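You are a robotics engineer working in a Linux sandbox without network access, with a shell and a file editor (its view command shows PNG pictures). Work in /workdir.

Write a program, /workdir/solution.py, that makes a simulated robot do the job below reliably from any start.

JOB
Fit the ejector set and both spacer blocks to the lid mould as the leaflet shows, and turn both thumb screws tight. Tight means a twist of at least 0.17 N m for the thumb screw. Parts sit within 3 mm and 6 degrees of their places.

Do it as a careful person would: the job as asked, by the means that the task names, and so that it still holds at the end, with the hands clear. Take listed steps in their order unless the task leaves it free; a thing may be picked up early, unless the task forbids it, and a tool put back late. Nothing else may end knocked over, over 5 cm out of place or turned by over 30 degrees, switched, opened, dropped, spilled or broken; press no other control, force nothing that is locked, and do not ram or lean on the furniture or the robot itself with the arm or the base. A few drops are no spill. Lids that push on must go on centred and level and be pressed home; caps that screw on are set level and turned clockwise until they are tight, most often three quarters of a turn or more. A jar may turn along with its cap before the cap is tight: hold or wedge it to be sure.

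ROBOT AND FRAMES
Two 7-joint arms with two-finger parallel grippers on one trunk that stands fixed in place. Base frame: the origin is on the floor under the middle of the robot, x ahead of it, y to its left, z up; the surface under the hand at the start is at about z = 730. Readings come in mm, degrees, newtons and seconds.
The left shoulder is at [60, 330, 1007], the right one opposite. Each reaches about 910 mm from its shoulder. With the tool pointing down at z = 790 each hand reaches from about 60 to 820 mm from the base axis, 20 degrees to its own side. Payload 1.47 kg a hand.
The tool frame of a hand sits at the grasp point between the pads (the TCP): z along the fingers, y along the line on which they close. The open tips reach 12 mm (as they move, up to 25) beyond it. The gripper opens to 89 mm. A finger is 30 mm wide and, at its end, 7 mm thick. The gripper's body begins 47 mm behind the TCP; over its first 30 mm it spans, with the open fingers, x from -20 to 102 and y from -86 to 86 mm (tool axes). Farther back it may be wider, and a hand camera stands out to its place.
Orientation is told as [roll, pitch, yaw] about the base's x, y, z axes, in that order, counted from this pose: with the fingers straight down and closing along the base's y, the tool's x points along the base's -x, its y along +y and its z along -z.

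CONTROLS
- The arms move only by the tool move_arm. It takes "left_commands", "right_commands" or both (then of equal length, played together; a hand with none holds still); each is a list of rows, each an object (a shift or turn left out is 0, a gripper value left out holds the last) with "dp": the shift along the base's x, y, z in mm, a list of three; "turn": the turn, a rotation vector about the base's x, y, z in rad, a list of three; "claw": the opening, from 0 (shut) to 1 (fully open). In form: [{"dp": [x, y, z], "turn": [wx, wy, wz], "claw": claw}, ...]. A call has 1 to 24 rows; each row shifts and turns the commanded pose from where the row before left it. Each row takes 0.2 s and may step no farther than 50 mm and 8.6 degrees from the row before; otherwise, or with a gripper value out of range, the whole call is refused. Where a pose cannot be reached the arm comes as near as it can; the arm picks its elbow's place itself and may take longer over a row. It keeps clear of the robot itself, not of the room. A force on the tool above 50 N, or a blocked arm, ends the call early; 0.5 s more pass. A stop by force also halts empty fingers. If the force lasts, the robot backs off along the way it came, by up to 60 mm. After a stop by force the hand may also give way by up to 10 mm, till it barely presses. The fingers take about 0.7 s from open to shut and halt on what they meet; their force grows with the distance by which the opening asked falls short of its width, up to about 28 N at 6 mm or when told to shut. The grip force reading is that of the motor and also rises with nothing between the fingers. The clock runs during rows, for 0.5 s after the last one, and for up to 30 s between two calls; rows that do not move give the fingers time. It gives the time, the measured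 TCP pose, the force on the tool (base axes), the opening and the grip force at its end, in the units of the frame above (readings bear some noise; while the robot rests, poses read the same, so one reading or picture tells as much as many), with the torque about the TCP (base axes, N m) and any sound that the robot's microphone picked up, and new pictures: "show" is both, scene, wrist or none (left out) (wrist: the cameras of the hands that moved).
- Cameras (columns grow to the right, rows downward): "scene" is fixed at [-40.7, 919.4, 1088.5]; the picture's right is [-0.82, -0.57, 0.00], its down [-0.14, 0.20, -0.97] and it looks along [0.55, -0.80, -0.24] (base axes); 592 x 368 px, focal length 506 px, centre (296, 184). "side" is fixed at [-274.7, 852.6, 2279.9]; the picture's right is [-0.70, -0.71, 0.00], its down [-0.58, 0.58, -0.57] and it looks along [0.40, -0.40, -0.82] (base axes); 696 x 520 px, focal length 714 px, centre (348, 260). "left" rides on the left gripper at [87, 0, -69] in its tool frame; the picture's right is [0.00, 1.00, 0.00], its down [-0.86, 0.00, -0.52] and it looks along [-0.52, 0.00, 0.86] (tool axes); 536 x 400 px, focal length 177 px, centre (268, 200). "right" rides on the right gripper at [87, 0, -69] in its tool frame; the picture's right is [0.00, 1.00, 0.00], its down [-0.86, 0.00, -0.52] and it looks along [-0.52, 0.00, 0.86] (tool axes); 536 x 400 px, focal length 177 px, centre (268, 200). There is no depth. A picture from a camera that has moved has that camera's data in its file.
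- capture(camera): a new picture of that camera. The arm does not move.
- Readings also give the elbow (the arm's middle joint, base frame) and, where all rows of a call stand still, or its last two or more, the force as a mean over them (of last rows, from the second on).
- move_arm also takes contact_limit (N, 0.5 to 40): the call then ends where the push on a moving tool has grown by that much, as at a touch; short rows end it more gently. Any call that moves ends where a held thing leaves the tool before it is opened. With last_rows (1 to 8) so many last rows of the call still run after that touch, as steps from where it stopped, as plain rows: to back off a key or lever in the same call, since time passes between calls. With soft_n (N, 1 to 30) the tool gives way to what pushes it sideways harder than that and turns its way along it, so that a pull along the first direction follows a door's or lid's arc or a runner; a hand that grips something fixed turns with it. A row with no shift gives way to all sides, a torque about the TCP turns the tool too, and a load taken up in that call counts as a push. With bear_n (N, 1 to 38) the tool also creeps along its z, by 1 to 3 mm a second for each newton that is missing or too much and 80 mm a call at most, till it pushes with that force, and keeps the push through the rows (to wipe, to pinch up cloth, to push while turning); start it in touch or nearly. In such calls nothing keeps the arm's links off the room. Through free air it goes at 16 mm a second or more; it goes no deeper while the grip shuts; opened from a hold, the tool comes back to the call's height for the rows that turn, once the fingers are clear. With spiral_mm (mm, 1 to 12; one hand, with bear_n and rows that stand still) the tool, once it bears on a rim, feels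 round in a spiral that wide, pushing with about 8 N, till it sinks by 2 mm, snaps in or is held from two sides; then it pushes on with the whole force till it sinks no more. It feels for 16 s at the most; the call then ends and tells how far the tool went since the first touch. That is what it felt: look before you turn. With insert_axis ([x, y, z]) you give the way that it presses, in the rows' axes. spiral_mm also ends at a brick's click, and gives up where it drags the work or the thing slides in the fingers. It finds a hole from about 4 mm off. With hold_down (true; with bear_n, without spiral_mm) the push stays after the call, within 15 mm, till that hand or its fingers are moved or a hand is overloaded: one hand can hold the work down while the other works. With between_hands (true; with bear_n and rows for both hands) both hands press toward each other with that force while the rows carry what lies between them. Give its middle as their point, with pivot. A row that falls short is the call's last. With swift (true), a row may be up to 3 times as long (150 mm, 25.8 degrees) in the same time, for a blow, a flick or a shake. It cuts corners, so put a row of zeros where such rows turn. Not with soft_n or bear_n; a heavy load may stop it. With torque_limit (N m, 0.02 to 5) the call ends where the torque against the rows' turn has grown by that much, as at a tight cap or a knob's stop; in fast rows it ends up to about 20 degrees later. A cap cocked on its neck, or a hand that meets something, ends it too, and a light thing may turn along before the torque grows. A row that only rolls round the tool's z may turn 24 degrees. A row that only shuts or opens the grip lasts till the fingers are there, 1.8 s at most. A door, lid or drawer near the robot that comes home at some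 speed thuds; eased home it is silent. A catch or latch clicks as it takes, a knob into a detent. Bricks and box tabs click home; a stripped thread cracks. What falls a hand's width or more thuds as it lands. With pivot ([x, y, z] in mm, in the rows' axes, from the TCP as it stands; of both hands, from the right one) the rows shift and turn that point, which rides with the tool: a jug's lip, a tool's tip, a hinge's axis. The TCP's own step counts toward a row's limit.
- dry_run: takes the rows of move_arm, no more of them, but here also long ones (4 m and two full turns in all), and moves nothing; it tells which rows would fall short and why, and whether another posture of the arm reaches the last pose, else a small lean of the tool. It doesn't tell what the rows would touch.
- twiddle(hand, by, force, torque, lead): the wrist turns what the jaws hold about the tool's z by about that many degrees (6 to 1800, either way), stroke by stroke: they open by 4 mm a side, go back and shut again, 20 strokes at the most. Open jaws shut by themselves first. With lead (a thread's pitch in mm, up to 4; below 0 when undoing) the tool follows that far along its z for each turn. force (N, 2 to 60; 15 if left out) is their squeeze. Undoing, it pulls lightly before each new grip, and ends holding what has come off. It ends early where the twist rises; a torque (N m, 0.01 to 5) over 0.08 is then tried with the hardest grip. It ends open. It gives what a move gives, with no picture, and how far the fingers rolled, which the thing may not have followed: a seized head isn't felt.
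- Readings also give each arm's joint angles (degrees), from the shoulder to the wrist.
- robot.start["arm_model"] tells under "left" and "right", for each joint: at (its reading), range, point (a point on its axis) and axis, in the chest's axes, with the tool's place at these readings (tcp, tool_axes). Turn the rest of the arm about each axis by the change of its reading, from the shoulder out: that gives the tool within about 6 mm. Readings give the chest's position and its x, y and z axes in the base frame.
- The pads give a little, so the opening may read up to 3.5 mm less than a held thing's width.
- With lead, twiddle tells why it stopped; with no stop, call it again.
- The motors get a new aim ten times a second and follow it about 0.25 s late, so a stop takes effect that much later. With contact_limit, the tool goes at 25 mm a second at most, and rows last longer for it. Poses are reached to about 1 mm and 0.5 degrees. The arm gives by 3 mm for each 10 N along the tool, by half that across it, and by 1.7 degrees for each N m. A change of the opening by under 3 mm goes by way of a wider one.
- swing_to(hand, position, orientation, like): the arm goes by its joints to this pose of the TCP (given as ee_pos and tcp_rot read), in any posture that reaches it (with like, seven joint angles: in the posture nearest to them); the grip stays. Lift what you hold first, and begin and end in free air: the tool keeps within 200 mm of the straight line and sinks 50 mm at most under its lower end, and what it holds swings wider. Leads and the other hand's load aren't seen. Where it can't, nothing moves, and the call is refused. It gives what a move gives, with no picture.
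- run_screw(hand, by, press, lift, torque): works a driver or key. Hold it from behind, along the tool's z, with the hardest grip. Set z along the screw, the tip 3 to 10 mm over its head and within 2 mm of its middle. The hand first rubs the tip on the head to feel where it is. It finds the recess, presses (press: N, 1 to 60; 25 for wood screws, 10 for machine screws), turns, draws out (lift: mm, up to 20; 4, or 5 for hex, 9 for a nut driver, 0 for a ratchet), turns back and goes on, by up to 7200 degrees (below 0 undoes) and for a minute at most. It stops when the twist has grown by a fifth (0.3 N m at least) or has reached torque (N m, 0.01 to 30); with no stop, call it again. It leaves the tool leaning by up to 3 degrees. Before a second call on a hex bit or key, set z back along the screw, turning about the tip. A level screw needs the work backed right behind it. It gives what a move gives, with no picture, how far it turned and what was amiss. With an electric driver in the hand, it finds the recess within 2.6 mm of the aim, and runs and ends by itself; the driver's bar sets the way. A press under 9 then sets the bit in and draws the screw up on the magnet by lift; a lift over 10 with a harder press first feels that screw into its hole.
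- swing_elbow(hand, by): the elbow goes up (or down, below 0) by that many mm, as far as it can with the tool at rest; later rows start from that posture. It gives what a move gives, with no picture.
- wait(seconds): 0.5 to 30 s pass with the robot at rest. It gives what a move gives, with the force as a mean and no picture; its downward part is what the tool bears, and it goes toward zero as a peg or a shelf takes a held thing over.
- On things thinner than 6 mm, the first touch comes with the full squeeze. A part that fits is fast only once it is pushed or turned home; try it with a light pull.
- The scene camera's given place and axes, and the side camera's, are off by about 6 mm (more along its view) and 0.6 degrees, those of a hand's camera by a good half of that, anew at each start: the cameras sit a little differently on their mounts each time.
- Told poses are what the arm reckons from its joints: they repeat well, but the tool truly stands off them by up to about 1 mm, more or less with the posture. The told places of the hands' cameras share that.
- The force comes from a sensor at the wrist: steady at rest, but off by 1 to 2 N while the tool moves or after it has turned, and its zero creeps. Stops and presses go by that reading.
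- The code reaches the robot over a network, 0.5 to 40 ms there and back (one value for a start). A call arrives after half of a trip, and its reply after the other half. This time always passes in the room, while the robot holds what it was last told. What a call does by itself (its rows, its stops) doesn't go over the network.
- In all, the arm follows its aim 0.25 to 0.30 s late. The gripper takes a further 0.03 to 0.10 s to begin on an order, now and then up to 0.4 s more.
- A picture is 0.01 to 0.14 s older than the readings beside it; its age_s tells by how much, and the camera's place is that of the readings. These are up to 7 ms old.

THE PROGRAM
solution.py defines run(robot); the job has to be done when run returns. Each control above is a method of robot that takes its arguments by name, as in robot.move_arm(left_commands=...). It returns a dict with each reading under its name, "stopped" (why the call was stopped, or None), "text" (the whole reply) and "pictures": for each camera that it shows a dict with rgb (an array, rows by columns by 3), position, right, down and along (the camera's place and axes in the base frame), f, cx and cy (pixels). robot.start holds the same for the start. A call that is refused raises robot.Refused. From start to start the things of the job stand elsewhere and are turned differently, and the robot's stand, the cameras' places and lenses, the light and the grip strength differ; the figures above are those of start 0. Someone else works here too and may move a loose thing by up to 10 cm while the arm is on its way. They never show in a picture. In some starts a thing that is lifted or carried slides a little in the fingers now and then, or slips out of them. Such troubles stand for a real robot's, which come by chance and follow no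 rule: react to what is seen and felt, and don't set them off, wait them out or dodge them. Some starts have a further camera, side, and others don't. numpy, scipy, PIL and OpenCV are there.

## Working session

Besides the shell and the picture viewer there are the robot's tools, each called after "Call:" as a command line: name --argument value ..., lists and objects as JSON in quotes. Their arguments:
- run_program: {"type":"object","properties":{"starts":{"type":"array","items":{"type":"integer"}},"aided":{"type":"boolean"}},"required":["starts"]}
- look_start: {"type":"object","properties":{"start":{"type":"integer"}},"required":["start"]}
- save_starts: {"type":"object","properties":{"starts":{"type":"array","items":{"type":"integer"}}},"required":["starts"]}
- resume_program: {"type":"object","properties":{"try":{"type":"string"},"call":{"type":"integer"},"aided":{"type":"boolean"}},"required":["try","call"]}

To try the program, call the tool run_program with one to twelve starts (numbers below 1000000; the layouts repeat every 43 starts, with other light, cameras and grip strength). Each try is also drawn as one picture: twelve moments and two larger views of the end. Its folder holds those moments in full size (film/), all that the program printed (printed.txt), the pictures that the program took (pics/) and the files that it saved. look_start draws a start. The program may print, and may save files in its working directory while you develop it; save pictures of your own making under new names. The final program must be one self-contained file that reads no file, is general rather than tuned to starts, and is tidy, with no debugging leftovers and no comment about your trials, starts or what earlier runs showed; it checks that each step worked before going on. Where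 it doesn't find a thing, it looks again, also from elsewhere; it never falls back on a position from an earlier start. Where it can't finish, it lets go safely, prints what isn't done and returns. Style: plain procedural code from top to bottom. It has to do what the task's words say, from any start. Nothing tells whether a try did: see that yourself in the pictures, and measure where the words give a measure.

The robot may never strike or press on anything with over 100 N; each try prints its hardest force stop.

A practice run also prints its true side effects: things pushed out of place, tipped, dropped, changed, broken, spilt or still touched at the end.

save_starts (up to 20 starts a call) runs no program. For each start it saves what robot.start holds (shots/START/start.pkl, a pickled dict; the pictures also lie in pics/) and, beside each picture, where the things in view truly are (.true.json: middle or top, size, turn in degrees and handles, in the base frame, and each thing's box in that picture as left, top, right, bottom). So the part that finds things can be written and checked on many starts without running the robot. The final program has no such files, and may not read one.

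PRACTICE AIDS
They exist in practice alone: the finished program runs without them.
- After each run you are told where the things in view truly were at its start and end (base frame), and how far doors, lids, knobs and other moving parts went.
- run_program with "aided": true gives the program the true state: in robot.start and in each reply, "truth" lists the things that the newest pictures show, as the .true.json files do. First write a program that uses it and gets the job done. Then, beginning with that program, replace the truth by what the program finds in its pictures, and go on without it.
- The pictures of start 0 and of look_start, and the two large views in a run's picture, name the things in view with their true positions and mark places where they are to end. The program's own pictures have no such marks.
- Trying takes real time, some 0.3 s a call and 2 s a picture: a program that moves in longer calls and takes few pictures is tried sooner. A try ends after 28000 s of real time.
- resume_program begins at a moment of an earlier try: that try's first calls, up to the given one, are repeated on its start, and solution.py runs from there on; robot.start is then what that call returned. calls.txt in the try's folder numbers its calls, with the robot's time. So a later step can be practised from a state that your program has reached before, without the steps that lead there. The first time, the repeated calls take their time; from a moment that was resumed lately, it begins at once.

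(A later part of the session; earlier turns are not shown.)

```bash
cd /workdir && cat src/50_planning.py src/55_travel.py src/60_finding.py
```

```text
# ---------------------------------------------------------------- planning

def reach_cost(hand, pose):
    """How awkward a tool pose is for an arm; infinite where it cannot be had."""
    distance = np.linalg.norm(apply(pose, [0, 0, -WRIST_BEHIND_TCP]) - SHOULDER[hand])
    if not WRIST_REACH[0] < distance < WRIST_REACH[1]:
        return np.inf
    twist = abs(yaw_and_tilt(hand, pose)[0] - bearing(hand, pose[:3, 3]) - 180)
    if twist > 160:
        return np.inf
    across = -pose[1, 3] * np.sign(SHOULDER[hand][1])
    return max(distance - 660, 0) / 15 + max(270 - distance, 0) / 20 + (twist / 110) ** 4 + max(across + 100, 0) / 150


def tilt_cost(tools):
    return np.degrees(np.arccos(np.clip(-tools[..., 2, 2], -1, 1))) / 11 + 8 * np.abs(tools[..., 2, 1])


def room_cost(tool, openings, bodies):
    gap = min(clearance(tool, opening, bodies) for opening in openings)
    return np.inf if gap < 0.8 else max(6 / gap - 1, 0)


def symmetries(kind):
    return np.array([frame(axes=turn_about(UP, yaw)) for yaw in range(0, 360, 15 if is_round(kind) else 180)])


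def tidied(kind, pose):
    """The same placing of a part, told with its z up where it has no top, and a round one's y level."""
    if PARTS[kind]["either end up"] and pose[2, 2] < 0:
        pose = pose @ end_for_end(kind)
    if is_round(kind) and abs(pose[2, 2]) < 0.97:
        pose = pose @ frame(axes=turn_about(UP, heading_of(pose[2, :2])))
    return pose


def end_for_end(kind):
    return frame(UP * PARTS[kind]["height"], turn_about([0, 1, 0], 180))


@functools.cache
def grips(kind, for_fitting):
    """Ways to hold a part, as (cost, the tool's pose in the part's frame, the width between the fingers)."""
    shape, ways = PARTS[kind], []
    shifts = (0, 20, -20, 40, -40) if kind == "spacer block" else (0,)
    for lean, along, aside in itertools.product(range(-165, 181, 15), shifts, (0, 6, -6, 11, -11)):
        if aside and (not is_round(kind) or lean == 0):
            continue
        cost = abs(along) / 12 + abs(aside) / 5
        axes = tool_axes(0 if is_round(kind) else 90, lean)
        for rank, (height, width, reach) in enumerate(shape["holds"] + ([] if for_fitting else shape["other holds"])):
            for depth in {reach, *((8.0, 5.5, 4.0, 2.8) if is_round(kind) and abs(lean) >= 30 else ())}:
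                place = [0, along, height] + axes @ [aside, 0, depth - finger_reach(width)]
                ways.append((cost + 1.5 * rank + max(16 / depth - 2, 0), frame(place, axes), width))
        if not for_fitting and "plate" not in kind and abs(lean) <= 45 and not along:
            for side, depth in itertools.product((90, -90), (12, 9, 5)):
                axes = turn_about(UP, 90) @ turn_about([1, 0, 0], side) @ tool_axes(0, lean)
                place = UP * shape["height"] / 2 + axes @ [aside, 0, depth - finger_reach(shape["height"])]
                ways += [(cost + 4 + (12 - depth) / 3 + out / 3, frame(place - out * unit(axes[:, 2] * [1, 0, 0]), axes), shape["height"])
                         for out in ((0,) if is_round(kind) else (0, 4, 8))]
    return ways


def is_refused(hand, tool):
    return any(hand == other and np.linalg.norm(tool[:3, 3] - pose[:3, 3]) < 25 and np.abs(tool - pose)[:3, :3].max() < 0.15
               for other, pose in STATE["refused"])


def best_stand(hand, poses, grip, variants, bodies, steepest, lift, like=None):
    """Of some poses of a part, the one where a grip is had best, as (cost, pose, variant).

    A variant is (cost, the openings that need room, the height by which the tool is raised).
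    It is better for the tool to be turned like the pose `like`.
    """
    tools = poses @ grip
    choices = []
    for i in np.flatnonzero((-tools[:, 2, 2] > np.cos(np.radians(steepest))) & (np.abs(tools[:, 2, 1]) < 0.65)):
        cost = tilt_cost(tools[i]) + max(reach_cost(hand, tools[i]), reach_cost(hand, moved(tools[i], lift * UP)))
        if like is not None:
            cost += abs(yaw_and_tilt(hand, tools[i])[0] - yaw_and_tilt(hand, like)[0]) / 100
        if cost < np.inf and not is_refused(hand, tools[i]):
            choices += [(cost + variant[0], i, variant) for variant in variants]
    best = (np.inf, None, None)
    for cost, i, variant in sorted(choices):
        if cost > best[0] - 0.3:
            break
        cost += room_cost(moved(tools[i], variant[2] * UP), variant[1], bodies)
        if cost < best[0]:
            best = (cost, poses[i], variant)
    return best


def best_plan(part, targets, for_fitting):
    """The best hand, grip and poses by which a part gets to one of some poses, or None."""
    kind, shape, others = part["kind"], PARTS[part["kind"]], surroundings(part)
    starts = part["pose"] @ symmetries(kind)
    if shape["either end up"]:
        starts = np.concatenate([starts, starts @ end_for_end(kind)])
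    ways = [(cost + tilt_cost(starts @ grip).min() + tilt_cost(targets @ grip).min(), cost, grip, width)
            for cost, grip, width in grips(kind, for_fitting)]
    least, plan = 30.0, None
    for bound, cost, grip, width in sorted(ways, key=lambda way: way[0]):
        if bound > least - 1:
            break
        if clearance(part["pose"] @ grip, width + 10, [(part["pose"], shape["solids"])]) < 3:
            continue
        openings = [(extra, (width + room, width), 0) for extra, room in ((0, 24), (0.7, 14), (2, 8)) if width + room < 89]
        drops = [((drop - shape["drops"][0]) / 6, (width + RELEASE_ROOM, width), drop) for drop in shape["drops"]]
        for hand, choices in itertools.product(HANDS, [starts] if is_round(kind) else starts[:, None]):
            pick_cost, start, opening = best_stand(hand, choices, grip, openings, others, 64, 50)
            if cost + pick_cost < least:
                place_cost, target, drop = best_stand(hand, targets, grip, drops if for_fitting else openings[:1],
                                                      others, 92 if for_fitting else 64, shape["travel"] + 8, start @ grip)
                if cost + pick_cost + place_cost < least:
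                    least = cost + pick_cost + place_cost
                    plan = {"hand": hand, "grip": grip, "width": width, "start": start, "opening": opening[1][0],
                            "target": target, "drop": drop[2]}
    dbg("plan", kind, least, plan and (plan["hand"], plan["width"], plan["opening"], plan["drop"], plan["grip"][:3, 3].round(1).tolist(), [(round(yaw_and_tilt(plan["hand"], plan[e] @ plan["grip"])[0]), np.degrees(yaw_and_tilt(plan["hand"], plan[e] @ plan["grip"])[1]).round().tolist()) for e in ("start", "target")]))
    return plan


def within_reach(hand, goals):
    """Asks the robot whether an arm gets through some poses."""
    text = order("dry_run", **{f"{hand}_commands": rows_through(hand, goals, 300.0, 45.0)})["text"]
    return "fall short" not in text


def plan_move(part, targets, for_fitting):
    """The best plan that the robot says it can follow, or None."""
    STATE["refused"] = []
    for _ in range(12):
        plan = best_plan(part, targets, for_fitting) if len(targets) else None
        if plan is None:
            break
        hand, pick, place = plan["hand"], plan["start"] @ plan["grip"], plan["target"] @ plan["grip"]
        take_turn(hand)
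        way = [moved(pick, 60 * UP), pick, moved(pick, 60 * UP), moved(place, PARTS[part["kind"]]["travel"] * UP),
               moved(place, plan["drop"] * UP)]
        if not within_reach(hand, way[:2]):
            STATE["refused"].append((hand, pick))
        elif not within_reach(hand, way):
            STATE["refused"].append((hand, place))
        else:
            return plan
    return None


def resting_places(part, up):
    """Poses on free stretches of the board in which a part rests with one of its axes up."""
    kind, mould = part["kind"], STATE["mould"]
    others = [(mould, FIXTURES[2:])] + surroundings(part)[1:]
    spots = grid(mould @ frame([-40, 0, 5]), 120, 390, 15.0).reshape(-1, 3)
    room = distance_to(others, spots, 70.0) - 0.05 * np.linalg.norm(spots - part["pose"][:3, 3], axis=1)
    rest = {"z": np.eye(3), "y": turn_about([1, 0, 0], 90), "x": turn_about([0, 1, 0], 90)}[up]
    poses = []
    for _ in range(2):
        spot = spots[room.argmax()]
        room[np.linalg.norm(spots - spot, axis=1) < 150] = -np.inf
        for yaw, roll in itertools.product(range(0, 360, 30), (0, 180)):
            pose = frame(spot, turn_about(UP, yaw) @ rest @ turn_about(UP, roll)) @ frame(-UP * PARTS[kind]["height"] / 2)
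            pose = moved(pose, UP * (mould[2, 3] - apply(pose, part_skin(kind))[:, 2].min()))
            if distance_to(others, apply(pose, part_skin(kind))).min() > 20:
                poses.append(pose)
    return np.array(poses)


# ---------------------------------------------------------------- getting about

def skyline(without=None):
    """The heights that a moving hand has to stay above: close over the board, with more room over other things."""
    heights = ndimage.maximum_filter(height_map(surroundings(without) + [(STATE["mould"], LEAFLET)]), 11)
    return heights + np.where(heights < STATE["mould"][2, 3] + 1, 9, 15).astype(np.float32)


def clear_heights(poses, cloud, heights):
    """For each of some poses, the least z at which points that ride with it stay above a height map."""
    poses = np.array(poses)
    points = cloud @ poses[:, :3, :3].transpose(0, 2, 1) + poses[:, None, :3, 3]
    return poses[:, 2, 3] + (height_under(heights, points[..., :2]) - points[..., 2]).max(1)


def lowest_point(pose, opening):
    return apply(pose, gripper_skin(opening))[:, 2].min()


def follow(hand, poses, goal, step, opening=None):
    """Goes straight up to the first of some poses, through them, and straight down to a goal."""
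    stopped = go(hand, poses[0], step=step / 2) if poses[0][2, 3] > tool_pose(hand)[2, 3] + 1 else None
    stopped = stopped or go(hand, *poses[1:], opening=opening, step=step)
    if not stopped and max(pose_gap(tool_pose(hand), poses[-1])) > 20:
        stopped = "the pose is out of reach"
    if not stopped and poses[-1][2, 3] > goal[2, 3] + 1:
        stopped = go(hand, goal, step=step / 2)
    if stopped:
        raise Trouble(f"the {hand} arm did not get there: {stopped}")


def travel(hand, goal, opening):
    """Takes an empty hand to a pose, high enough to pass over a part whose place is not known."""
    poses = [tool_pose(hand)] + poses_between(hand, tool_pose(hand), goal, 36.0, 7.0)
    cloud = np.concatenate([gripper_skin(opening), gripper_skin(round(float(reading(hand, "width"))))])
    needed = clear_heights(poses, cloud, np.maximum(skyline(), float(STATE["mould"][2, 3] + 115)))
    needed = ndimage.maximum_filter1d(np.maximum(needed, [pose[2, 3] for pose in poses]), 3)
    heights = np.minimum(np.maximum.accumulate(needed), np.maximum.accumulate(needed[::-1])[::-1])
    follow(hand, list(map(at_height, poses, heights)), goal, 48.0, opening)


def carry(hand, place):
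    """Carries the held part to a pose: low, and by the way on which a fall would do the least harm."""
    part, start = STATE["held"][hand], tool_pose(hand)
    goal, body = place @ inverse(part["in hand"]), apply(part["in hand"], part_skin(part["kind"]))
    cloud, heights = np.concatenate([gripper_skin(part["width"]), body]), skyline(part)
    ground = ndimage.minimum_filter(height_map(surroundings(part), 150.0), 17)
    turns = [start] + poses_between(hand, start, goal)

    def way_by(corner, points):
        poses = [start] + poses_between(hand, start, corner, 18.0, 7.0) + poses_between(hand, corner, at_height(goal, start[2, 3]), 18.0, 7.0)
        needed = clear_heights(poses, points, heights)
        needed[[0, -1]] = np.maximum(needed[[0, -1]], [start[2, 3], goal[2, 3]])
        needed = ndimage.grey_closing(ndimage.maximum_filter1d(needed, 3), 3)
        poses = np.array(list(map(at_height, poses, needed)))
        middles = (poses @ np.append(body.mean(0), 1))[:, None, :2]
        falls = (poses[:, 2, :3] @ body.T).min(1) + needed - height_under(ground, middles)[:, 0]
        return ((falls + 15) ** 1.5 * (1 + np.abs(np.gradient(needed)) / 25)).sum(), poses

    corners = [frame([*(start[:2, 3] + share * (goal - start)[:2, 3] + [x, y]), start[2, 3]], turns[turned][:3, :3])
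               for share, x, y, turned in itertools.product((0.3, 0.8), range(-120, 121, 30), range(-120, 121, 40), (0, len(turns) // 2, -1))]
    corners.sort(key=lambda corner: way_by(corner, cloud[::7])[0])
    for corner in corners:
        poses = way_by(corner, cloud)[1]
        if all(reach_cost(hand, pose) < np.inf for pose in poses[2:-2]):
            break
    else:
        poses = way_by(turns[len(turns) // 2], cloud)[1]
    dbg("carry", len(poses), round(way_by(corner, cloud)[0]), round(way_by(turns[len(turns) // 2], cloud)[0]), (corner - STATE["mould"])[:2, 3].round())
    follow(hand, poses, goal, 26.0)


def rise(hand, height):
    """Lifts the lowest point of a hand to a height over the board, unless it is higher."""
    way = STATE["mould"][2, 3] + height - lowest_point(tool_pose(hand), 40)
    if way > 2:
        shift(hand, way * UP, step=25.0)


def park(hand):
    """Takes a hand up and out to its own side, unless it is there."""
    side = np.sign(SHOULDER[hand][1])
    pose = frame([340, side * max(420, side * STATE["mould"][1, 3] + 400), 1000], tool_axes(180))
    if pose_gap(tool_pose(hand), pose)[0] > 20:
        rise(hand, max(140, height_map(surroundings()).max() + 15 - STATE["mould"][2, 3]))
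        go(hand, pose)


def take_turn(hand):
    """Parks the other hand, and brings this arm's elbow back up if it has strayed."""
    park(HANDS[1 - HANDS.index(hand)])
    if np.abs(reading(hand, "joint angles")[[2, 4]]).max() > 65:
        rise(hand, 205)
        pose = frame([470, np.sign(SHOULDER[hand][1]) * 250, 1010], tool_axes(180))
        go(hand, pose)
        swing(hand, pose)


# ---------------------------------------------------------------- finding the parts

def viewpoints(hand, point, height):
    """Three tool poses from which a hand's camera sees a point from different sides, and their cost."""
    poses, total = [], 0.0
    for turn in (110, 180, 250):
        choices = []
        for more, ahead, lean in itertools.product((0, 30, -30), (20, -15, 55), (0, 20, -15)):
            yaw = bearing(hand, point) + turn + more
            pose = frame(point + turn_about(UP, yaw) @ [ahead, 0, height], tool_axes(yaw, lean))
            pose = at_height(pose, max(pose[2, 3], STATE["mould"][2, 3] + 85))
            cost = reach_cost(hand, moved(pose, 60 * UP)) + abs(more) / 15 + abs(ahead - 20) / 30 + abs(lean) / 15
            choices.append((cost, pose))
        for cost, pose in sorted(choices, key=lambda choice: choice[0]):
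            if cost < np.inf and clearance(pose, 88, []) > 11:
                poses.append(at_height(pose, max(pose[2, 3], *clear_heights([pose], gripper_skin(88), skyline()))))
                total += cost - 20
                break
    return total, poses


def look_at(point, height):
    """Pictures of a point from several sides, by the hand that gets there best."""
    options = {hand: viewpoints(hand, point, height) for hand in HANDS}
    hand = min(HANDS, key=lambda name: options[name][0])
    return look_from(hand, options[hand][1])


def look_from(hand, poses):
    take_turn(hand)
    views = []
    for pose in poses:
        try:
            travel(hand, pose, FULL_OPENING)
        except Trouble:
            rise(hand, 140)
        STATE["tag"] = "look"  # dbg
        views.append(look(hand))
    return views


def survey(stations):
    """Pictures of the whole board, from (x, y, yaw) in the mould's frame and their mirror images."""
    views = []
    for hand in HANDS[::-1]:
        side = np.sign(SHOULDER[hand][1])
        poses = [STATE["mould"] @ frame([x, side * y, 185], tool_axes(180 + side * yaw)) for x, y, yaw in stations]
        views += look_from(hand, poses)
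    return views


def seats_for(part):
    """For each free store of a part, and for its place, the poses in which it may have dropped into it."""
    kind, shape = part["kind"], PARTS[part["kind"]]
    seats = [STATE["mould"] @ frame(store) for store in shape["stores"]]
    if kind == STATE["step"][0]:
        seats.append(home_of(*STATE["step"]))
    taken = [other["pose"] for other in STATE["parts"] if other["kind"] == kind and other["pose"] is not None]
    return [np.concatenate([spread(moved(seat, height * UP), (1, 0, 0), (0, 1, 0), 1.5, 0.75)
                            for height in range(0, shape["travel"], 2)])
            for seat in seats if all(pose_gap(seat, pose)[0] > 10 for pose in taken)]


def pin_is_seated(views, home):
    """Whether a recess of the pin plate shows the even face of a pin's head, and no hole."""
    disc = grid(frame(), 4, 4, 0.5).reshape(-1, 3)
    disc = disc[np.linalg.norm(disc, axis=1) < 3.7] + UP * PARTS["ejector pin"]["height"]
    discs = spread(home, (1, 0, 0), (0, 1, 0), 2.0, 0.5)[:, None, :3, 3] + disc
    unevenness = [np.log(sample(view["rgb"].mean(2), project(view, discs)) + 25).std(1).min()
                  for view in views if sample(free_mask(view), project(view, discs)).all()]
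    dbg("seated", np.array(unevenness))
    return bool(unevenness) and np.median(unevenness) < 0.14


def search_round(part, views, point, reach, samples, apart):
    corner = STATE["mould"][:2, 3]
    low, high = (np.clip(point[:2] + way, corner + TABLE_AREA[0], corner + TABLE_AREA[1]) for way in (-reach, reach))
    seats = [seat for seat in seats_for(part) if np.abs(seat[0, :2, 3] - point[:2]).max() < reach]
    results = search(part, views, low, high, samples, apart, seats)
    note_search(part, views, low, high, samples, apart, seats, results)  # dbg
    return results


def pick_out(part, views, point, reach, tried):
    """Looks closely at the likeliest places in some pictures, until one of them surely shows the part."""
    kind = part["kind"]
    for match, pose in search_round(part, views, point, reach, 250000, 15 if is_round(kind) else 40)[:3]:
        middle = middle_of(kind, pose)
        if match < SURE_MATCH / 2 or any(np.linalg.norm(middle - middle_of(kind, old)) < 10 for _, old in tried):
            continue
        close = look_at(middle, 55 if is_round(kind) else 85)
        if close:
            tried.append(search_round(part, close, middle, 25, 30000, 8)[0])
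            if tried[-1][0] > SURE_MATCH:
                return True
    return False


def find(part, overview=None):
    """Finds a part: near where it was last, else anywhere on the table."""
    STATE["looking for"] = part  # dbg
    tried, middle = [], STATE["mould"][:3, 3]
    if overview is not None:
        sure = pick_out(part, overview, middle, 600, tried)
    else:
        near, home = np.append(part["near"][:2], middle[2]), home_of(*STATE["step"])
        if part["kind"] == STATE["step"][0] == "ejector pin" and np.linalg.norm(near - home[:3, 3]) < 40 \
                and pin_is_seated(look_at(middle_of("ejector pin", home), 85), home):
            part.update({"pose": home, "stayed": True})
            return
        sure = pick_out(part, look_at(near, 150), near, 170, tried)
    for stations in SURVEYS:
        sure = sure or pick_out(part, survey(stations), middle, 600, tried)
    match, pose = max(tried, key=lambda result: result[0], default=(0, None))
    if match < 0.75 * SURE_MATCH:
        raise Impossible(f"a {part['kind']} is nowhere to be seen")
    part["pose"] = tidied(part["kind"], pose)
    part["stayed"] = "near" in part and np.linalg.norm((middle_of(part["kind"], pose) - part["near"])[:2]) < 3


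def take_stock():
    """Lists all parts: those in their stores, and the loose ones where they are found."""
    for kind, shape in PARTS.items():
        STATE["parts"] += [{"kind": kind, "pose": STATE["mould"] @ frame(store), "spot": None} for store in shape["stores"]]
    overview = survey(SURVEYS[0])
    for kind in ("spacer block", "spring sleeve"):
        for _ in PARTS[kind]["spots"]:
            STATE["parts"].append({"kind": kind, "pose": None, "spot": None})
            find(STATE["parts"][-1], overview)


def least_match(kind):
    return 0.3 if is_round(kind) else 0.5


def confirm(part, view, reach):
    """Refits a part near where it is thought to be. False if the picture does not show it there."""
    kind, others, pose = part["kind"], surroundings(part), part["pose"]
    if kind in ("guide pillar", "ejector pin") and pose[2, 2] > 0.99:
        pose = refine([view], kind, pose, np.array([0.4, 0.4, 0.2, 1.0, 1.0, 0.01]), others,
                      (4.0, 3.0, 2.0, 1.5), pose @ frame(11 * UP))
    else:
        pose = best_shift([view], kind, [pose], reach, 1.0, others)[0][1]
        pose = refine([view], kind, pose, np.array([2, 2, 0.3, 0.2, 0.2, 3]), others)
    match = edge_match([view], kind, [pose], others)[0]
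    dbg("confirm", kind, match, middle_of(kind, pose) - middle_of(kind, part["pose"]), "turn", pose_gap(pose, part["pose"])[1])
    mark(view, kind, part["pose"], pose, others)  # dbg
    if match > least_match(kind):
        part["pose"] = pose
    return match > least_match(kind) or part.get("stayed", False)
```

```bash
cd /workdir && cat src/70_handling.py src/90_run.py; cat dev/wrap.py dev/build.sh dev/x_drop.py
```

```text
# ---------------------------------------------------------------- picking up and setting down

def held_pose(hand):
    return tool_pose(hand) @ STATE["held"][hand]["in hand"]


def take_hold(part, plan):
    """Goes to a part, makes sure that it is still there, and shuts the fingers on it."""
    hand, kind, grip, opening = plan["hand"], part["kind"], plan["grip"], plan["opening"]
    part["pose"] = plan["start"]
    top = apply(part["pose"], part_skin(kind))[:, 2].max()
    grasp = part["pose"] @ grip
    travel(hand, moved(grasp, UP * (max(top + 16, STATE["mould"][2, 3] + 56) - lowest_point(grasp, opening))), opening)
    STATE["tag"] = "hover " + kind  # dbg
    if not confirm(part, look(hand), 4.0):
        lose(part, middle_of(kind, part["pose"]))
        raise Trouble(f"the {kind} is not where it was")
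    grasp = part["pose"] @ grip
    gap = lowest_point(tool_pose(hand), opening) - top
    if go(hand, at_height(grasp, tool_pose(hand)[2, 3] - gap + 6), step=5.0, contact_limit=5) \
            or (go(hand, grasp, step=4.0, contact_limit=5) and pose_gap(tool_pose(hand), grasp)[0] > 2.5):
        lose(part, middle_of(kind, part["pose"]))
        raise Trouble(f"the fingers met something at the {kind}")
    if pose_gap(tool_pose(hand), grasp)[0] > 0.9:
        shift(hand, 0.7 * (grasp[:3, 3] - tool_pose(hand)[:3, 3]))
    if not -4.0 < set_opening(hand, 0) - plan["width"] < 2.5:
        set_opening(hand, opening)
        lose(part, middle_of(kind, part["pose"]))
        raise Trouble(f"the fingers did not close well on the {kind}")
    error = inverse(tool_pose(hand)) @ grasp
    pitch = Rotation.from_matrix(error[:3, :3]).as_rotvec(degrees=True)[1]
    part["in hand"] = frame(error[:3, 3] * [1, 0, 1], turn_about([0, 1, 0], pitch)) @ inverse(grip)
    part["width"], part["stayed"] = plan["width"], False
    STATE["held"][hand] = part


def check_hold(hand):
    """Looks how the held part sits in the fingers, where it may have slid. False if that cannot be made out."""
    part = STATE["held"][hand]
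    STATE["tag"] = "held " + part["kind"]  # dbg
    kind, view, pose = part["kind"], look(hand), held_pose(hand)
    slides = np.append(0, np.arange(2.5, 16, 0.5))
    match = edge_match([view], kind, [moved(pose, -slide * UP) for slide in slides], not_along=UP)
    if match.max() > match[0] + 0.15:
        pose = moved(pose, -slides[match.argmax()] * UP)
    if match.max() < least_match(kind) and not is_round(kind):
        swung = [nudged(view["tool"], [0, 0, 0, 0, pitch, 0]) @ part["in hand"] for pitch in range(-16, 17, 2)]
        pose = best_shift([view], kind, swung, 45, 1.5, plane=view["tool"][:3, [0, 2]].T)[0][1]
    freedom = [0.4, 0.2, 0.2, 0.5, 1.0, 0.3] if is_round(kind) else [3, 0.3, 2, 0.5, 3, 0.5]
    pose = refine([view], kind, pose, np.array(freedom), about=view["tool"] @ frame([0, 0, 15]))
    dbg("hold", match[0], match.max(), slides[match.argmax()], edge_match([view], kind, [pose]), pose[:3, 3] - held_pose(hand)[:3, 3], pose_gap(pose, held_pose(hand))[1])
    mark(view, kind, held_pose(hand), pose)  # dbg
    if edge_match([view], kind, [pose])[0] < 0.8 * least_match(kind):
        return False
    part["in hand"] = inverse(view["tool"]) @ pose
    return True


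def nudge(hand, pose, gain=0.7, **options):
    """Shifts the held part to a pose's height and most of the way sideways; the joints stick a little."""
    return shift(hand, (pose[:3, 3] - held_pose(hand)[:3, 3]) * [gain, gain, 1], **options)


def let_go(hand):
    part = STATE["held"][hand]
    part["pose"], STATE["held"][hand] = held_pose(hand), None
    set_opening(hand, part["width"] + RELEASE_ROOM)


def set_down(hand, pose):
    """Sets the held part down where it can rest, and leaves it to be looked at again."""
    part = STATE["held"][hand]
    carry(hand, moved(pose, 14 * UP))
    check_hold(hand)
    go(hand, moved(pose, 10 * UP) @ inverse(part["in hand"]))
    nudge(hand, moved(pose, -6 * UP), step=2.0, contact_limit=5)
    let_go(hand)
    shift(hand, UP * (apply(pose, part_skin(part["kind"]))[:, 2].max() + 15 - lowest_point(tool_pose(hand), 40)), step=12.0)
    part["pose"] = tidied(part["kind"], pose)


# ---------------------------------------------------------------- fitting

def fitted(kind):
    return [part for part in STATE["parts"] if part["kind"] == kind and part["spot"] is not None]


def home_of(kind, spot):
    return STATE["mould"] @ frame([*spot, PARTS[kind]["level"]])


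def entry_of(kind, home):
    """The pose at which a part first meets its counterpart, as that was last seen."""
    entry = moved(home, PARTS[kind]["travel"] * UP)
    mates = apply(entry, [[x, y, 0] for x, y in PARTS[kind]["mates"]])
    if kind in ("spring sleeve", "pin plate", "back plate"):
        seen = np.array([apply(pillar["pose"], [0, 0, 70]) for pillar in fitted("guide pillar")])
    elif kind in ("ejector pin", "thumb screw"):
        plate = fitted("pin plate" if kind == "ejector pin" else "back plate")[0]
        seen = apply(plate["pose"], [[x, y, 10] for x, y in PARTS[kind]["spots"]])
    else:
        return entry
    seen = seen[np.linalg.norm(mates[:, None] - seen, axis=2).argmin(1)]
    turn = heading_of(seen[0] - seen[-1]) - heading_of(mates[0] - mates[-1])
    dbg("entry", (seen - mates)[:, :2])
    return frame(entry[:3, 3] + (seen - mates).mean(0) * [1, 1, 0], turn_about(UP, turn) @ entry[:3, :3])


def misalignment(kind, pose, wanted):
    """How far a part is beside a pose, in x and y of that pose, and how far its turn shifts its mates."""
    relative = inverse(wanted) @ pose
    return np.array([relative[0, 3], relative[1, 3], relative[1, 0] * PARTS[kind]["mates"][0][1]])


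def mate_gap(difference):
    return np.hypot(np.abs(difference[..., 0]) + np.abs(difference[..., 2]), difference[..., 1])


def line_up(hand, pose):
    """Brings the held part to a pose just over its counterpart. True if it touches on the way."""
    part = STATE["held"][hand]
    if go(hand, moved(pose, 2 * UP) @ inverse(part["in hand"]), step=2.5, contact_limit=3):
        return True
    for _ in range(3):
        if nudge(hand, pose, contact_limit=3):
            return True
        if np.linalg.norm(misalignment(part["kind"], held_pose(hand), pose)[:2]) < 0.35:
            break
    return False


def engage(hand, entry, tries):
    """Lowers the held part until it is well into its counterpart, feeling round where it is not."""
    part = STATE["held"][hand]
    kind, arm = part["kind"], PARTS[part["kind"]]["mates"][0][1]
    doubt = 0.6 if tool_pose(hand)[2, 2] < -0.8 else 1.1
    guesses = STATE["random"].standard_t(3, (1500, 3)) * [doubt, 0.6, 0.4 * bool(arm)]
    weights, aim = np.ones(len(guesses)), np.zeros(3)
    for _ in range(tries):
        pose = nudged(entry, [aim[0], aim[1], 2.5, 0, 0, np.degrees(aim[2] / max(arm, 1))])
        line_up(hand, pose)
        for limit in (3, 7):
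            stopped = shift(hand, UP * (entry[2, 3] - 6.5 - held_pose(hand)[2, 3]), step=1.2, contact_limit=limit)
            depth = entry[2, 3] - held_pose(hand)[2, 3]
            dbg("engage", aim, misalignment(kind, held_pose(hand), entry), "depth", depth, bool(stopped))
            if depth > 4.5:
                return
            if depth < 0.7:
                break
        if depth < -1.5 and kind != "ejector pin":
            part["in hand"] = inverse(tool_pose(hand)) @ moved(held_pose(hand), depth * UP)
        weights *= np.where(mate_gap(guesses - misalignment(kind, held_pose(hand), entry)) < 0.9, 0.1, 1.0)
        aim = guesses[((mate_gap(guesses[:400, None] - guesses) < 0.9) @ weights).argmax()]
        shift(hand, 4 * UP)
    raise Trouble(f"the {kind} does not go on")


def push_home(hand, goal):
    """Takes the held part down to a pose, with growing force. Returns how far it stays above."""
    for limit in (7, 12, 16):
        stopped = nudge(hand, moved(goal, -1.5 * UP), 1.0, step=4.0, contact_limit=limit)
        left = held_pose(hand)[2, 3] - goal[2, 3]
        dbg("push", left, misalignment(STATE["held"][hand]["kind"], held_pose(hand), goal), bool(stopped))
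        if not stopped or left < 1.0:
            break
    return left


def press_home(part, home):
    """Presses on a part in its place with the finger tips. Returns how far its top stands too high."""
    kind, opening = part["kind"], 17 if part["kind"] == "spring sleeve" else 0
    STATE["refused"], choices = [], []
    for hand, lean in itertools.product(HANDS, (0, 15, 30)):
        axes = tool_axes(0 if is_round(kind) else 90, lean)
        tips = frame(UP * PARTS[kind]["height"] - axes @ [-HALF_FINGER * bool(lean), 0, finger_reach(opening)], axes)
        cost, pose, _ = best_stand(hand, home @ symmetries(kind), tips, [(0, (opening,), 8)], surroundings(part), 45, 20)
        if pose is not None:
            cost += pose_gap(tool_pose(hand), pose)[0] / 100
            choices.append((cost, hand, pose @ tips))
    if not choices:
        raise Trouble(f"the {kind} cannot be pressed home")
    _, hand, touch = min(choices, key=lambda choice: choice[0])
    take_turn(hand)
    travel(hand, at_height(touch, max(touch[2, 3] + part["pose"][2, 3] - home[2, 3] + 10, STATE["mould"][2, 3] + 135)), opening)
    go(hand, at_height(touch, tool_pose(hand)[2, 3] - 4))
    go(hand, moved(touch, -4 * UP), step=3.0, contact_limit=9)
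    left = tool_pose(hand)[2, 3] - touch[2, 3]
    dbg("press", kind, left)
    return hand, left


def tighten(hand, part, home):
    """Runs a thumb screw in until the wrist feels it tight and it sits on the back plate."""
    STATE["held"][hand] = None
    for _ in range(5):
        reply = order("twiddle", hand=hand, by=1800, force=20, torque=SCREW_TORQUE, lead=SCREW_LEAD)
        if "rose to the torque" in reply["text"]:
            part["pose"] = moved(home, UP * (SCREW_SEAT - PARTS["thumb screw"]["level"]))
            return
    lose(part, home[:3, 3])
    raise Trouble("the thumb screw does not get tight")


def check_place(hand, part, home):
    """Looks that a part sits in its place, and notes how it and what the next part goes on now stand."""
    rise(hand, 128)
    set_opening(hand, 80)
    STATE["tag"] = "after " + part["kind"]  # dbg
    view = look(hand)
    part["pose"] = home
    if not confirm(part, view, 1.0) or pose_gap(part["pose"], home)[0] > 3:
        lose(part, home[:3, 3])
        raise Trouble(f"the {part['kind']} is not seen in its place")
    beneath = {"spring sleeve": "guide pillar", "pin plate": "guide pillar", "thumb screw": "back plate"}
    for other in fitted(beneath.get(part["kind"])):
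        if np.linalg.norm(other["pose"][:2, 3] - home[:2, 3]) < 100:
            confirm(other, view, 1.0)


def fit_once(part, home):
    """One go at getting a part into its place. False if it could only be brought into a better position."""
    kind = part["kind"]
    beside, above = np.split(middle_of(kind, part["pose"]) - middle_of(kind, home), [2])
    nearly = 5 if kind == "thumb screw" or part.pop("pressed", False) else PARTS[kind]["travel"] - 3
    in_place = np.linalg.norm(beside) < 3 and above < nearly and part["pose"][2, 2] > 0.99
    left = np.inf
    if not in_place or kind == "thumb screw":
        plan = plan_move(part, home @ symmetries(kind), True)
        if plan is None:
            set_aside(part)
            return False
        hand, home = plan["hand"], plan["target"]
        take_hold(part, plan)
        if not in_place:
            entry = entry_of(kind, home)
            carry(hand, moved(entry, 16 * UP))
            engage(hand, entry, 24 if check_hold(hand) else 5)
            left = plan["drop"] + push_home(hand, moved(home, plan["drop"] * UP))
        if kind == "thumb screw" and tool_pose(hand)[2, 2] < -0.995:
            tighten(hand, part, home)
            home, left = part["pose"], np.inf
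        else:
            let_go(hand)
            if kind == "thumb screw":
                part["pose"] = home
                return False
    if left > 1.0:
        hand, left = press_home(part, home)
        part["pressed"] = True
        if abs(left) > 2.0:
            lose(part, home[:3, 3])
            raise Trouble(f"the {kind} is not felt at its height")
    check_place(hand, part, home)
    return True


def set_aside(part):
    """Lays a part down where, and as, it can be taken better."""
    for up in PARTS[part["kind"]]["ups"]:
        plan = plan_move(part, resting_places(part, up), False)
        if plan is not None:
            take_hold(part, plan)
            set_down(plan["hand"], plan["target"])
            return
    lose(part, middle_of(part["kind"], part["pose"]))
    raise Trouble(f"there is no way to take the {part['kind']}")


def free_hands():
    """Lays down whatever is still held, and lifts both hands clear."""
    for hand in HANDS:
        part = STATE["held"][hand]
        try:
            if part is not None:
                part["pose"], STATE["refused"] = held_pose(hand), []
                for up in PARTS[part["kind"]]["ups"]:
                    places = resting_places(part, up).reshape(-1, 4, 4)
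                    pose = best_stand(hand, places, inverse(part["in hand"]), [(0, (part["width"] + RELEASE_ROOM,), 0)],
                                      surroundings(part), 64, 20)[1]
                    if pose is not None:
                        set_down(hand, pose)
                        break
        except Trouble as trouble:
            print(trouble)
        if STATE["held"][hand] is not None:
            let_go(hand)
        elif reading(hand, "width") > 2 and reading(hand, "grasp_force") > 3:
            set_opening(hand, reading(hand, "width") + RELEASE_ROOM)
        if part is not None and part["pose"] is not None:
            lose(part, middle_of(part["kind"], part["pose"]))
        rise(hand, 130)


def fit(kind, spot):
    """Fits one part, finding it again and starting over where a step fails."""
    dbg("=====", kind, spot)
    home = home_of(kind, spot)
    for _ in range(10):
        try:
            for part in STATE["parts"]:
                if part["pose"] is None:
                    find(part)
            loose = [part for part in STATE["parts"] if part["kind"] == kind and part["spot"] is None]
            part = min(loose, key=lambda other: pose_gap(other["pose"], home)[0] - 1000 * ("near" in other))
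            if fit_once(part, home):
                part["spot"] = spot
                return
        except Trouble as trouble:
            print(f"{trouble}; trying again")
            free_hands()
    raise Impossible(f"a {kind} could not be fitted")


# ---------------------------------------------------------------- the job

def get_ready(robot):
    """Finds the mould and calibrates both hands' cameras on it."""
    STATE.clear()
    STATE.update({"robot": robot, "reading": robot.start, "mount": {}, "parts": [], "step": (None, None), "random": np.random.default_rng(0),
                  "offset": dict.fromkeys(HANDS, frame()), "held": dict.fromkeys(HANDS)})
    for hand in HANDS:
        picture = robot.start["pictures"][hand]
        camera = frame(picture["position"], np.array([picture["right"], picture["down"], picture["along"]]).T)
        STATE["mount"][hand] = inverse(tool_pose(hand)) @ camera
    STATE["mould"] = find_mould()
    park("right")
    STATE["mould"] = calibrate("left")
    park("left")
    STATE["offset"]["right"] = STATE["mould"] @ inverse(calibrate("right"))


def run(robot):
    steps = [(kind, spot) for kind, shape in PARTS.items() for spot in shape["spots"]]
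    try:
        get_ready(robot)
        take_stock()
        while steps:
            STATE["step"] = steps[0]
            fit(*steps[0])
            steps.pop(0)
    except (Impossible, Trouble, robot.Refused) as reason:
        print(f"Stopping: {reason}. Not fitted: {', '.join(kind for kind, _ in steps)}.")
    if "mould" in STATE:
        free_hands()
        for hand in HANDS:
            park(hand)


import builtins as _b, pickle as _pk, traceback as _tb, time as _tm, sys as _sys
_OUT = []
_VIEWS = []
_CALLS = []
def dbg(*a):
    _OUT.append(' '.join(str(np.round(x, 2).tolist()) if isinstance(x, (np.ndarray, float, np.floating)) else str(x) for x in a))
def print(*a):
    dbg('##', *a); _b.print(*a)
def mark(view, kind, before, after, others=()):
    _VIEWS[view['id']].setdefault('marks', []).append((kind, before, after, others))
_SEARCHES = []
def _things(r):
    tr = r.get('truth') or []
    return tr['things'] if isinstance(tr, dict) else tr
def note_search(part, views, low, high, samples, apart, seats, results):
    k = part['kind']
    tr = {tuple(t['centre']): t for v in views for t in _things(_VIEWS[v['id']]) if t['name'] == k}
    _SEARCHES.append(dict(kind=k, views=[v['id'] for v in views], args=(low, high, samples, apart, seats), results=results, truth=list(tr.values()), parts=[dict(p) for p in STATE['parts'] if p is not part]))
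    dbg('search', len(_SEARCHES) - 1, k, samples, *['%.2f/%d/%.1f' % (a, min([np.linalg.norm(middle_of(k, P) - c) for c in tr], default=-1), P[2, 2]) for a, P in results[:3]], (middle_of(k, results[0][1]) - STATE['mould'][:3, 3]).round())
    if samples < 50000: mark(views[len(views) // 2], k, results[1][1], results[0][1])
_order = order
def order(name, **kw):
    stack = [f.name for f in _tb.extract_stack()[:-1] if f.name not in ('play', '<module>', '<listcomp>')]
    try:
        r = _order(name, **kw)
    except Exception as e:
        dbg('REFUSED', name, e); raise
    _CALLS.append((name, kw, {k: v for k, v in r.items() if k != 'pictures'}))
    h = kw.get('hand') or ('left' if 'left_commands' in kw else 'right')
    if h + '_ee_pos' in r:
        known = ('left_', 'right_', 'chest', 'time_s', 'left joints', 'right joints')
        extra = [l[:70] for l in r['text'].split('\n') if not l.startswith(known)]
        dbg(len(_CALLS), '%.0fs' % r['time_s'], '/'.join(s for s in stack[-3:]), h[0], r[h + '_ee_pos'], r[h + '_tcp_rot'], 'F', np.round(r.get(h + '_mean force', r[h + '_contact_force']), 1), 'M', r[h + '_moment'], 'w', r[h + '_width'], r[h + '_grasp_force'], *extra)
    else:
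        dbg(len(_CALLS), name, r['text'][:400].replace('\n', ' | '))
    return r
_as_view = as_view
def as_view(hand, picture):
    v = _as_view(hand, picture)
    stack = [f.name for f in _tb.extract_stack()[:-1]]
    _VIEWS.append(dict(v, rgb=np.asarray(picture['rgb'], np.uint8), call=len(_CALLS), stack=stack[-5:], truth=STATE['reading'].get('truth'), tag=STATE.get('tag')))
    v['id'] = len(_VIEWS) - 1
    tag = STATE.pop('tag', None) or ''
    tr = STATE['reading'].get('truth') or []
    tr = tr['things'] if isinstance(tr, dict) else tr
    tr = sorted([t for t in tr if t['name'] in tag], key=lambda t: np.linalg.norm(np.array(t['centre']) - v['tool'][:3, 3]))[:1]
    dbg('   view', len(_VIEWS) - 1, tag, *[(t['centre'], t['yaw'], t['tilt']) for t in tr])
    return v
_run = run
def run(robot):
    t = _tm.time()
    try:
        _run(robot)
    except Exception:
        dbg(_tb.format_exc()); _b.print(_tb.format_exc()[-600:])
    dbg('real', _tm.time() - t, 'cpu', _tm.process_time())
    open('log.txt', 'w').write('\n'.join(_OUT) + '\n')
    _pk.dump({'views': _VIEWS, 'calls': _CALLS, 'searches': _SEARCHES, 'state': {k: v for k, v in STATE.items() if k not in ('robot', 'reading', 'views')}}, open('log.pkl', 'wb'))
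#!/bin/bash
cd /workdir; cat src/*.py "$@" dev/wrap.py > solution.py; python3 dev/lint.py solution.py
# practice only: lets go of parts in mid carry, to exercise the recovery
import random as _rnd, traceback as _tb0
_DROP_P = {"guide pillar": .5, "spring sleeve": .5, "pin plate": .7, "ejector pin": .4, "back plate": .7, "thumb screw": .5, "spacer block": .6}
_play = play
def play(hand, rows, **options):
    part = STATE["held"][hand]
    names = [f.name for f in _tb0.extract_stack()]
    if part is not None and "travel" in names and len(rows) > 6 and not part.get("_diced"):
        part["_diced"] = True
        if _rnd.SystemRandom().random() < _DROP_P[part["kind"]]:
            k = _rnd.SystemRandom().randrange(len(rows))
            head, rows = rows[:max(k - 15, 0)], (rows + still(5))[max(k - 15, 0):k + 5]
            rows[-5]["claw"] = (part["width"] + 6) / 89
            rows[-3]["claw"] = 0.0
            dbg("## INJECT", part["kind"], k)
            if head: _play(hand, head, **options)
            return _play(hand, rows + still(3), **options) or "injected"
    return _play(hand, rows, **options)
```

```bash
cd /workdir && cat dev/lib.py dev/tsearch.py dev/tplan.py dev/sum.py dev/ed.py dev/lint.py
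```

```text
import sys,glob
sys.path.insert(0,'/workdir/dev')
from u import *
for f in sorted(glob.glob('/workdir/src/*.py')): exec(compile(open(f).read(),f,'exec'))
def dbg(*a): print(*a)
def load(run):
    d=pickle.load(open(sorted(glob.glob(f'/workdir/runs/{run}/log.pkl'))[-1],'rb'))
    STATE.update(d['state'])
    for v in d['views']: v['rgb']=v['rgb'].astype('f')
    return d['views']
def start_views(s):
    d=pickle.load(open(f'/workdir/shots/{s}/start.pkl','rb'));STATE['reading']=d;STATE['mount']={}
    for h in HANDS:
        p=d['pictures'][h];STATE['mount'][h]=inverse(tool_pose(h))@frame(p['position'],np.array([p['right'],p['down'],p['along']]).T)
    return [as_view(h,d['pictures'][h]) for h in HANDS]
def truth(s):
    import json
    th={}
    for f in glob.glob(f'/workdir/shots/{s%43}/pics/*.true.json'):
        for t in json.load(open(f))['things']: th[(t['name'],tuple(t['centre']))]=t
    return list(th.values())
def ruled(v,pose,hx,hy,cell,gain=1,tick=10):
    im=np.clip(sample(v['rgb'],project(v,grid(pose,hx,hy,cell)),how=cv2.INTER_CUBIC)*gain,0,255).astype(np.uint8).copy()
    for x in range(-int(hx)//tick*tick,int(hx)+1,tick):
        for y in range(-int(hy)//tick*tick,int(hy)+1,tick):
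            cv2.circle(im,(int(round((y+hy)/cell)),int(round((x+hx)/cell))),2 if x%50==0 and y%50==0 else 1,(255,0,0) if x and y else (0,255,0),-1)
    return im
def overlay(v,items,s=3,pad=25,others=(),gain=1,size=None):
    px=[]
    for kind,pose,col in items:
        pts,_=outline(kind,pose,camera_pose(v)[:3,3],others);px.append((project(v,apply(pose,pts)),col))
    a=np.concatenate([p for p,c in px]);lo=np.clip(a.min(0)-pad,0,[500,370]).astype(int);hi=np.clip(a.max(0)+pad,lo+20,[536,400]).astype(int)
    if size: s=size/max(hi-lo)
    im=np.clip(255*(v['rgb'][lo[1]:hi[1],lo[0]:hi[0]]/255)**(1/gain),0,255).astype(np.uint8)
    im=cv2.resize(im,None,fx=s,fy=s,interpolation=cv2.INTER_CUBIC)
    for p,c in px:
        ok=sample(free_mask(v),p[None])[0]>.99
        for q in p[ok]: cv2.circle(im,tuple(np.round((q-lo+.5)*s-.5).astype(int).tolist()),1,c,-1)
    return im
def label(im,t):
    im=np.ascontiguousarray(np.clip(im,0,255).astype(np.uint8));cv2.putText(im,str(t),(3,14),0,.5,(0,0,0),3);cv2.putText(im,str(t),(3,14),0,.5,(255,255,0),1);return im
G,Rd,Cy=(0,255,0),(255,0,0),(0,255,255)
def full(v,items,g=.7):
    im=np.ascontiguousarray((255*(v['rgb']/255)**g).astype(np.uint8))
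    for k,P,c in items:
        pts,_=outline(k,P,camera_pose(v)[:3,3])
        for q in project(v,apply(P,pts)): cv2.circle(im,tuple(np.round(q).astype(int).tolist()),0 if is_round(k) else 1,c,-1)
    return im
def fresh():
    STATE['random']=np.random.default_rng(0)
    STATE['parts']=[{'kind':k,'pose':STATE['mould']@frame(h),'spot':None} for k in PARTS for h in PARTS[k]['stores']]
"""re-run recorded searches: tsearch.py seeds RUN:idx ..."""
exec(open('/workdir/dev/lib.py').read())
import time
ims=[]
for a in sys.argv[2:]:
    r,ns=a.split(':');D=pickle.load(open(f'/workdir/runs/{r}/log.pkl','rb'));STATE.update(D['state']);V=D['views']
    for n in ns.split(','):
        S=D['searches'][int(n)];k=S['kind']
        views=[dict(V[i],rgb=V[i]['rgb'].astype('f')) for i in S['views']]
        part={'kind':k,'pose':None,'spot':None};STATE['parts']=S['parts']+[part];out=[];t=time.time();res=S['results']
        for seed in range(int(sys.argv[1])):
            STATE['random']=np.random.default_rng(seed)
            lo,hi,n_,ap,se=S['args'];res=search(part,views,lo,np.maximum(lo,np.minimum(hi,STATE['mould'][:2,3]+TABLE_AREA[1])),250000 if n_>50000 else 30000,ap,se)
            out.append(' '.join('%.2f/%d'%(m,min([np.linalg.norm(middle_of(k,P)-t['centre']) for t in S['truth']],default=-1)) for m,P in res[:2]))
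        print(r,n,k,' | '.join(out),'%.0fs'%(time.time()-t))
        if S['args'][2]<50000:
            for v in views:
                try: ims.append(label(overlay(v,[(k,res[0][1],G)],others=surroundings(),gain=1.5,size=260,pad=14),f'{r[4:]} {n}'))
                except Exception as e: pass
if ims: mont(ims,6)
exec(open('/workdir/dev/lib.py').read())
import time
def dbg(*a): print('    ',*[round(x,2) if isinstance(x,float) else x for x in a[1:]])
def plan_move(part,targets,ff):
    STATE['refused']=[];t=time.time()
    p=best_plan(part,targets,ff) if len(targets) else None
    if time.time()-t>3: print('      took',round(time.time()-t))
    return p
def route(part,home):
    for i in range(4):
        p=plan_move(part,home@symmetries(part['kind']),True)
        if p: return
        for up in PARTS[part['kind']]['ups']:
            p=plan_move(part,resting_places(part,up),False)
            if p: part['pose']=tidied(part['kind'],p['target']);print('     aside',up,(p['target'][:3,3]-STATE['mould'][:3,3]).round());break
        else: print('     STUCK');return
if __name__=='__main__':
  for r in sys.argv[1:]:
    load(r);print(r)
    for kind,sh in PARTS.items():
        for spot in sh['spots']:
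            home=home_of(kind,spot)
            part=min([p for p in STATE['parts'] if p['kind']==kind and p['spot'] is None],key=lambda o:pose_gap(o['pose'],home)[0])
            out=[];d0=dbg
            def dbg(*a): out.append(a)
            route(part,home);dbg=d0
            if len(out)>1 or out[0][2]>6: [dbg(*a) for a in out]
            part['pose']=home;part['spot']=spot
#!/usr/bin/env python3
"""compact summary of runs: dev/sum.py RUNPREFIX [start...]"""
import sys, glob, re
pre=sys.argv[1]
dirs=sorted(glob.glob(f'runs/{pre}_start*')) if len(sys.argv)==2 else [f'runs/{pre}_start{s}' for s in sys.argv[2:]]
for d in dirs:
    print('---',d)
    try: L=open(d+'/log.txt').read().split('\n')
    except Exception as e: print(e); continue
    line=''; n='0'
    def flush():
        global line
        if line: print(line)
        line=''
    eng=0
    for l in L:
        w=l.split()
        if not w: continue
        if w[0].isdigit():
            n=w[0]
            if 'twiddle' in l or 'tighten' in l: line+=' TW'
            continue
        if w[0]=='engage': eng+=1; continue
        if eng: line+=f' e{eng}'; eng=0
        if w[0]=='=====': flush(); line=f'{n} {w[1][:3]}{w[2][:3]}:'
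        elif w[0]=='search': line+=f' [{"S" if int(w[4])>50000 else "s"}{w[1]} {w[5]} {w[6]}]'
        elif w[0]=='plan': line+=f' P{w[3]}'+(w[4][2] if len(w)>5 else '-')
        elif w[0]=='confirm': line+=f' c{w[3]}'
        elif w[0]=='hold': line+=f' h{w[4]}'+(f'/slide{w[3]}' if w[3]!='0.0' else '')
        elif w[0]=='push': line+=f' pu{w[1]}'
        elif w[0]=='press': line+=f' pr{w[3]}'
        elif w[0]=='##': line+=f'\n   {n} '+l+'\n     '
        elif w[0] in('view','entry','carry'): pass
        elif w[0]=='calib': line+=' cal '+re.search(r'\] ([\d.]+) \[',l).group(1)
        else: line+='\n   '+l[:200]
    flush()
def sub(p, *pairs):
    p='/workdir/'+p; s=open(p).read()
    for a,b in zip(pairs[::2],pairs[1::2]):
        assert s.count(a)==1,(p,s.count(a),a)
        s=s.replace(a,b)
    open(p,'w').write(s)
import ast,sys,builtins,inspect,symtable
src=open(sys.argv[1]).read();tree=ast.parse(src);G={};exec(compile(src,'s','exec'),G)
bad=0
defs={n.name:n for n in reversed(tree.body) if isinstance(n,ast.FunctionDef)}
for n in ast.walk(tree):
    if isinstance(n,ast.Call) and isinstance(n.func,ast.Name) and n.func.id in defs:
        if any(isinstance(a,ast.Starred) for a in n.args) or any(k.arg is None for k in n.keywords): continue
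        try: inspect.signature(G[n.func.id]).bind(*n.args,**{k.arg:0 for k in n.keywords})
        except TypeError as e: print('line',n.lineno,n.func.id,e);bad=1
def walk(t):
    global bad
    for s in t.get_symbols():
        if t.get_name()!='top' and s.is_global() and s.is_referenced() and s.get_name() not in G and not hasattr(builtins,s.get_name()): print('undefined',s.get_name(),'in',t.get_name());bad=1
        if t.get_type()=='function' and s.is_local() and s.get_name() in defs and not s.is_namespace(): print('shadows',s.get_name(),'in',t.get_name())
    for c in t.get_children(): walk(c)
walk(symtable.symtable(src,'s','exec'))
used={n.id for n in ast.walk(tree) if isinstance(n,ast.Name) and isinstance(n.ctx,ast.Load)}
un=[k for k in G if k not in used and not k.startswith('_') and k!='run']
if un: print('unused',un)
sys.exit(bad)
```

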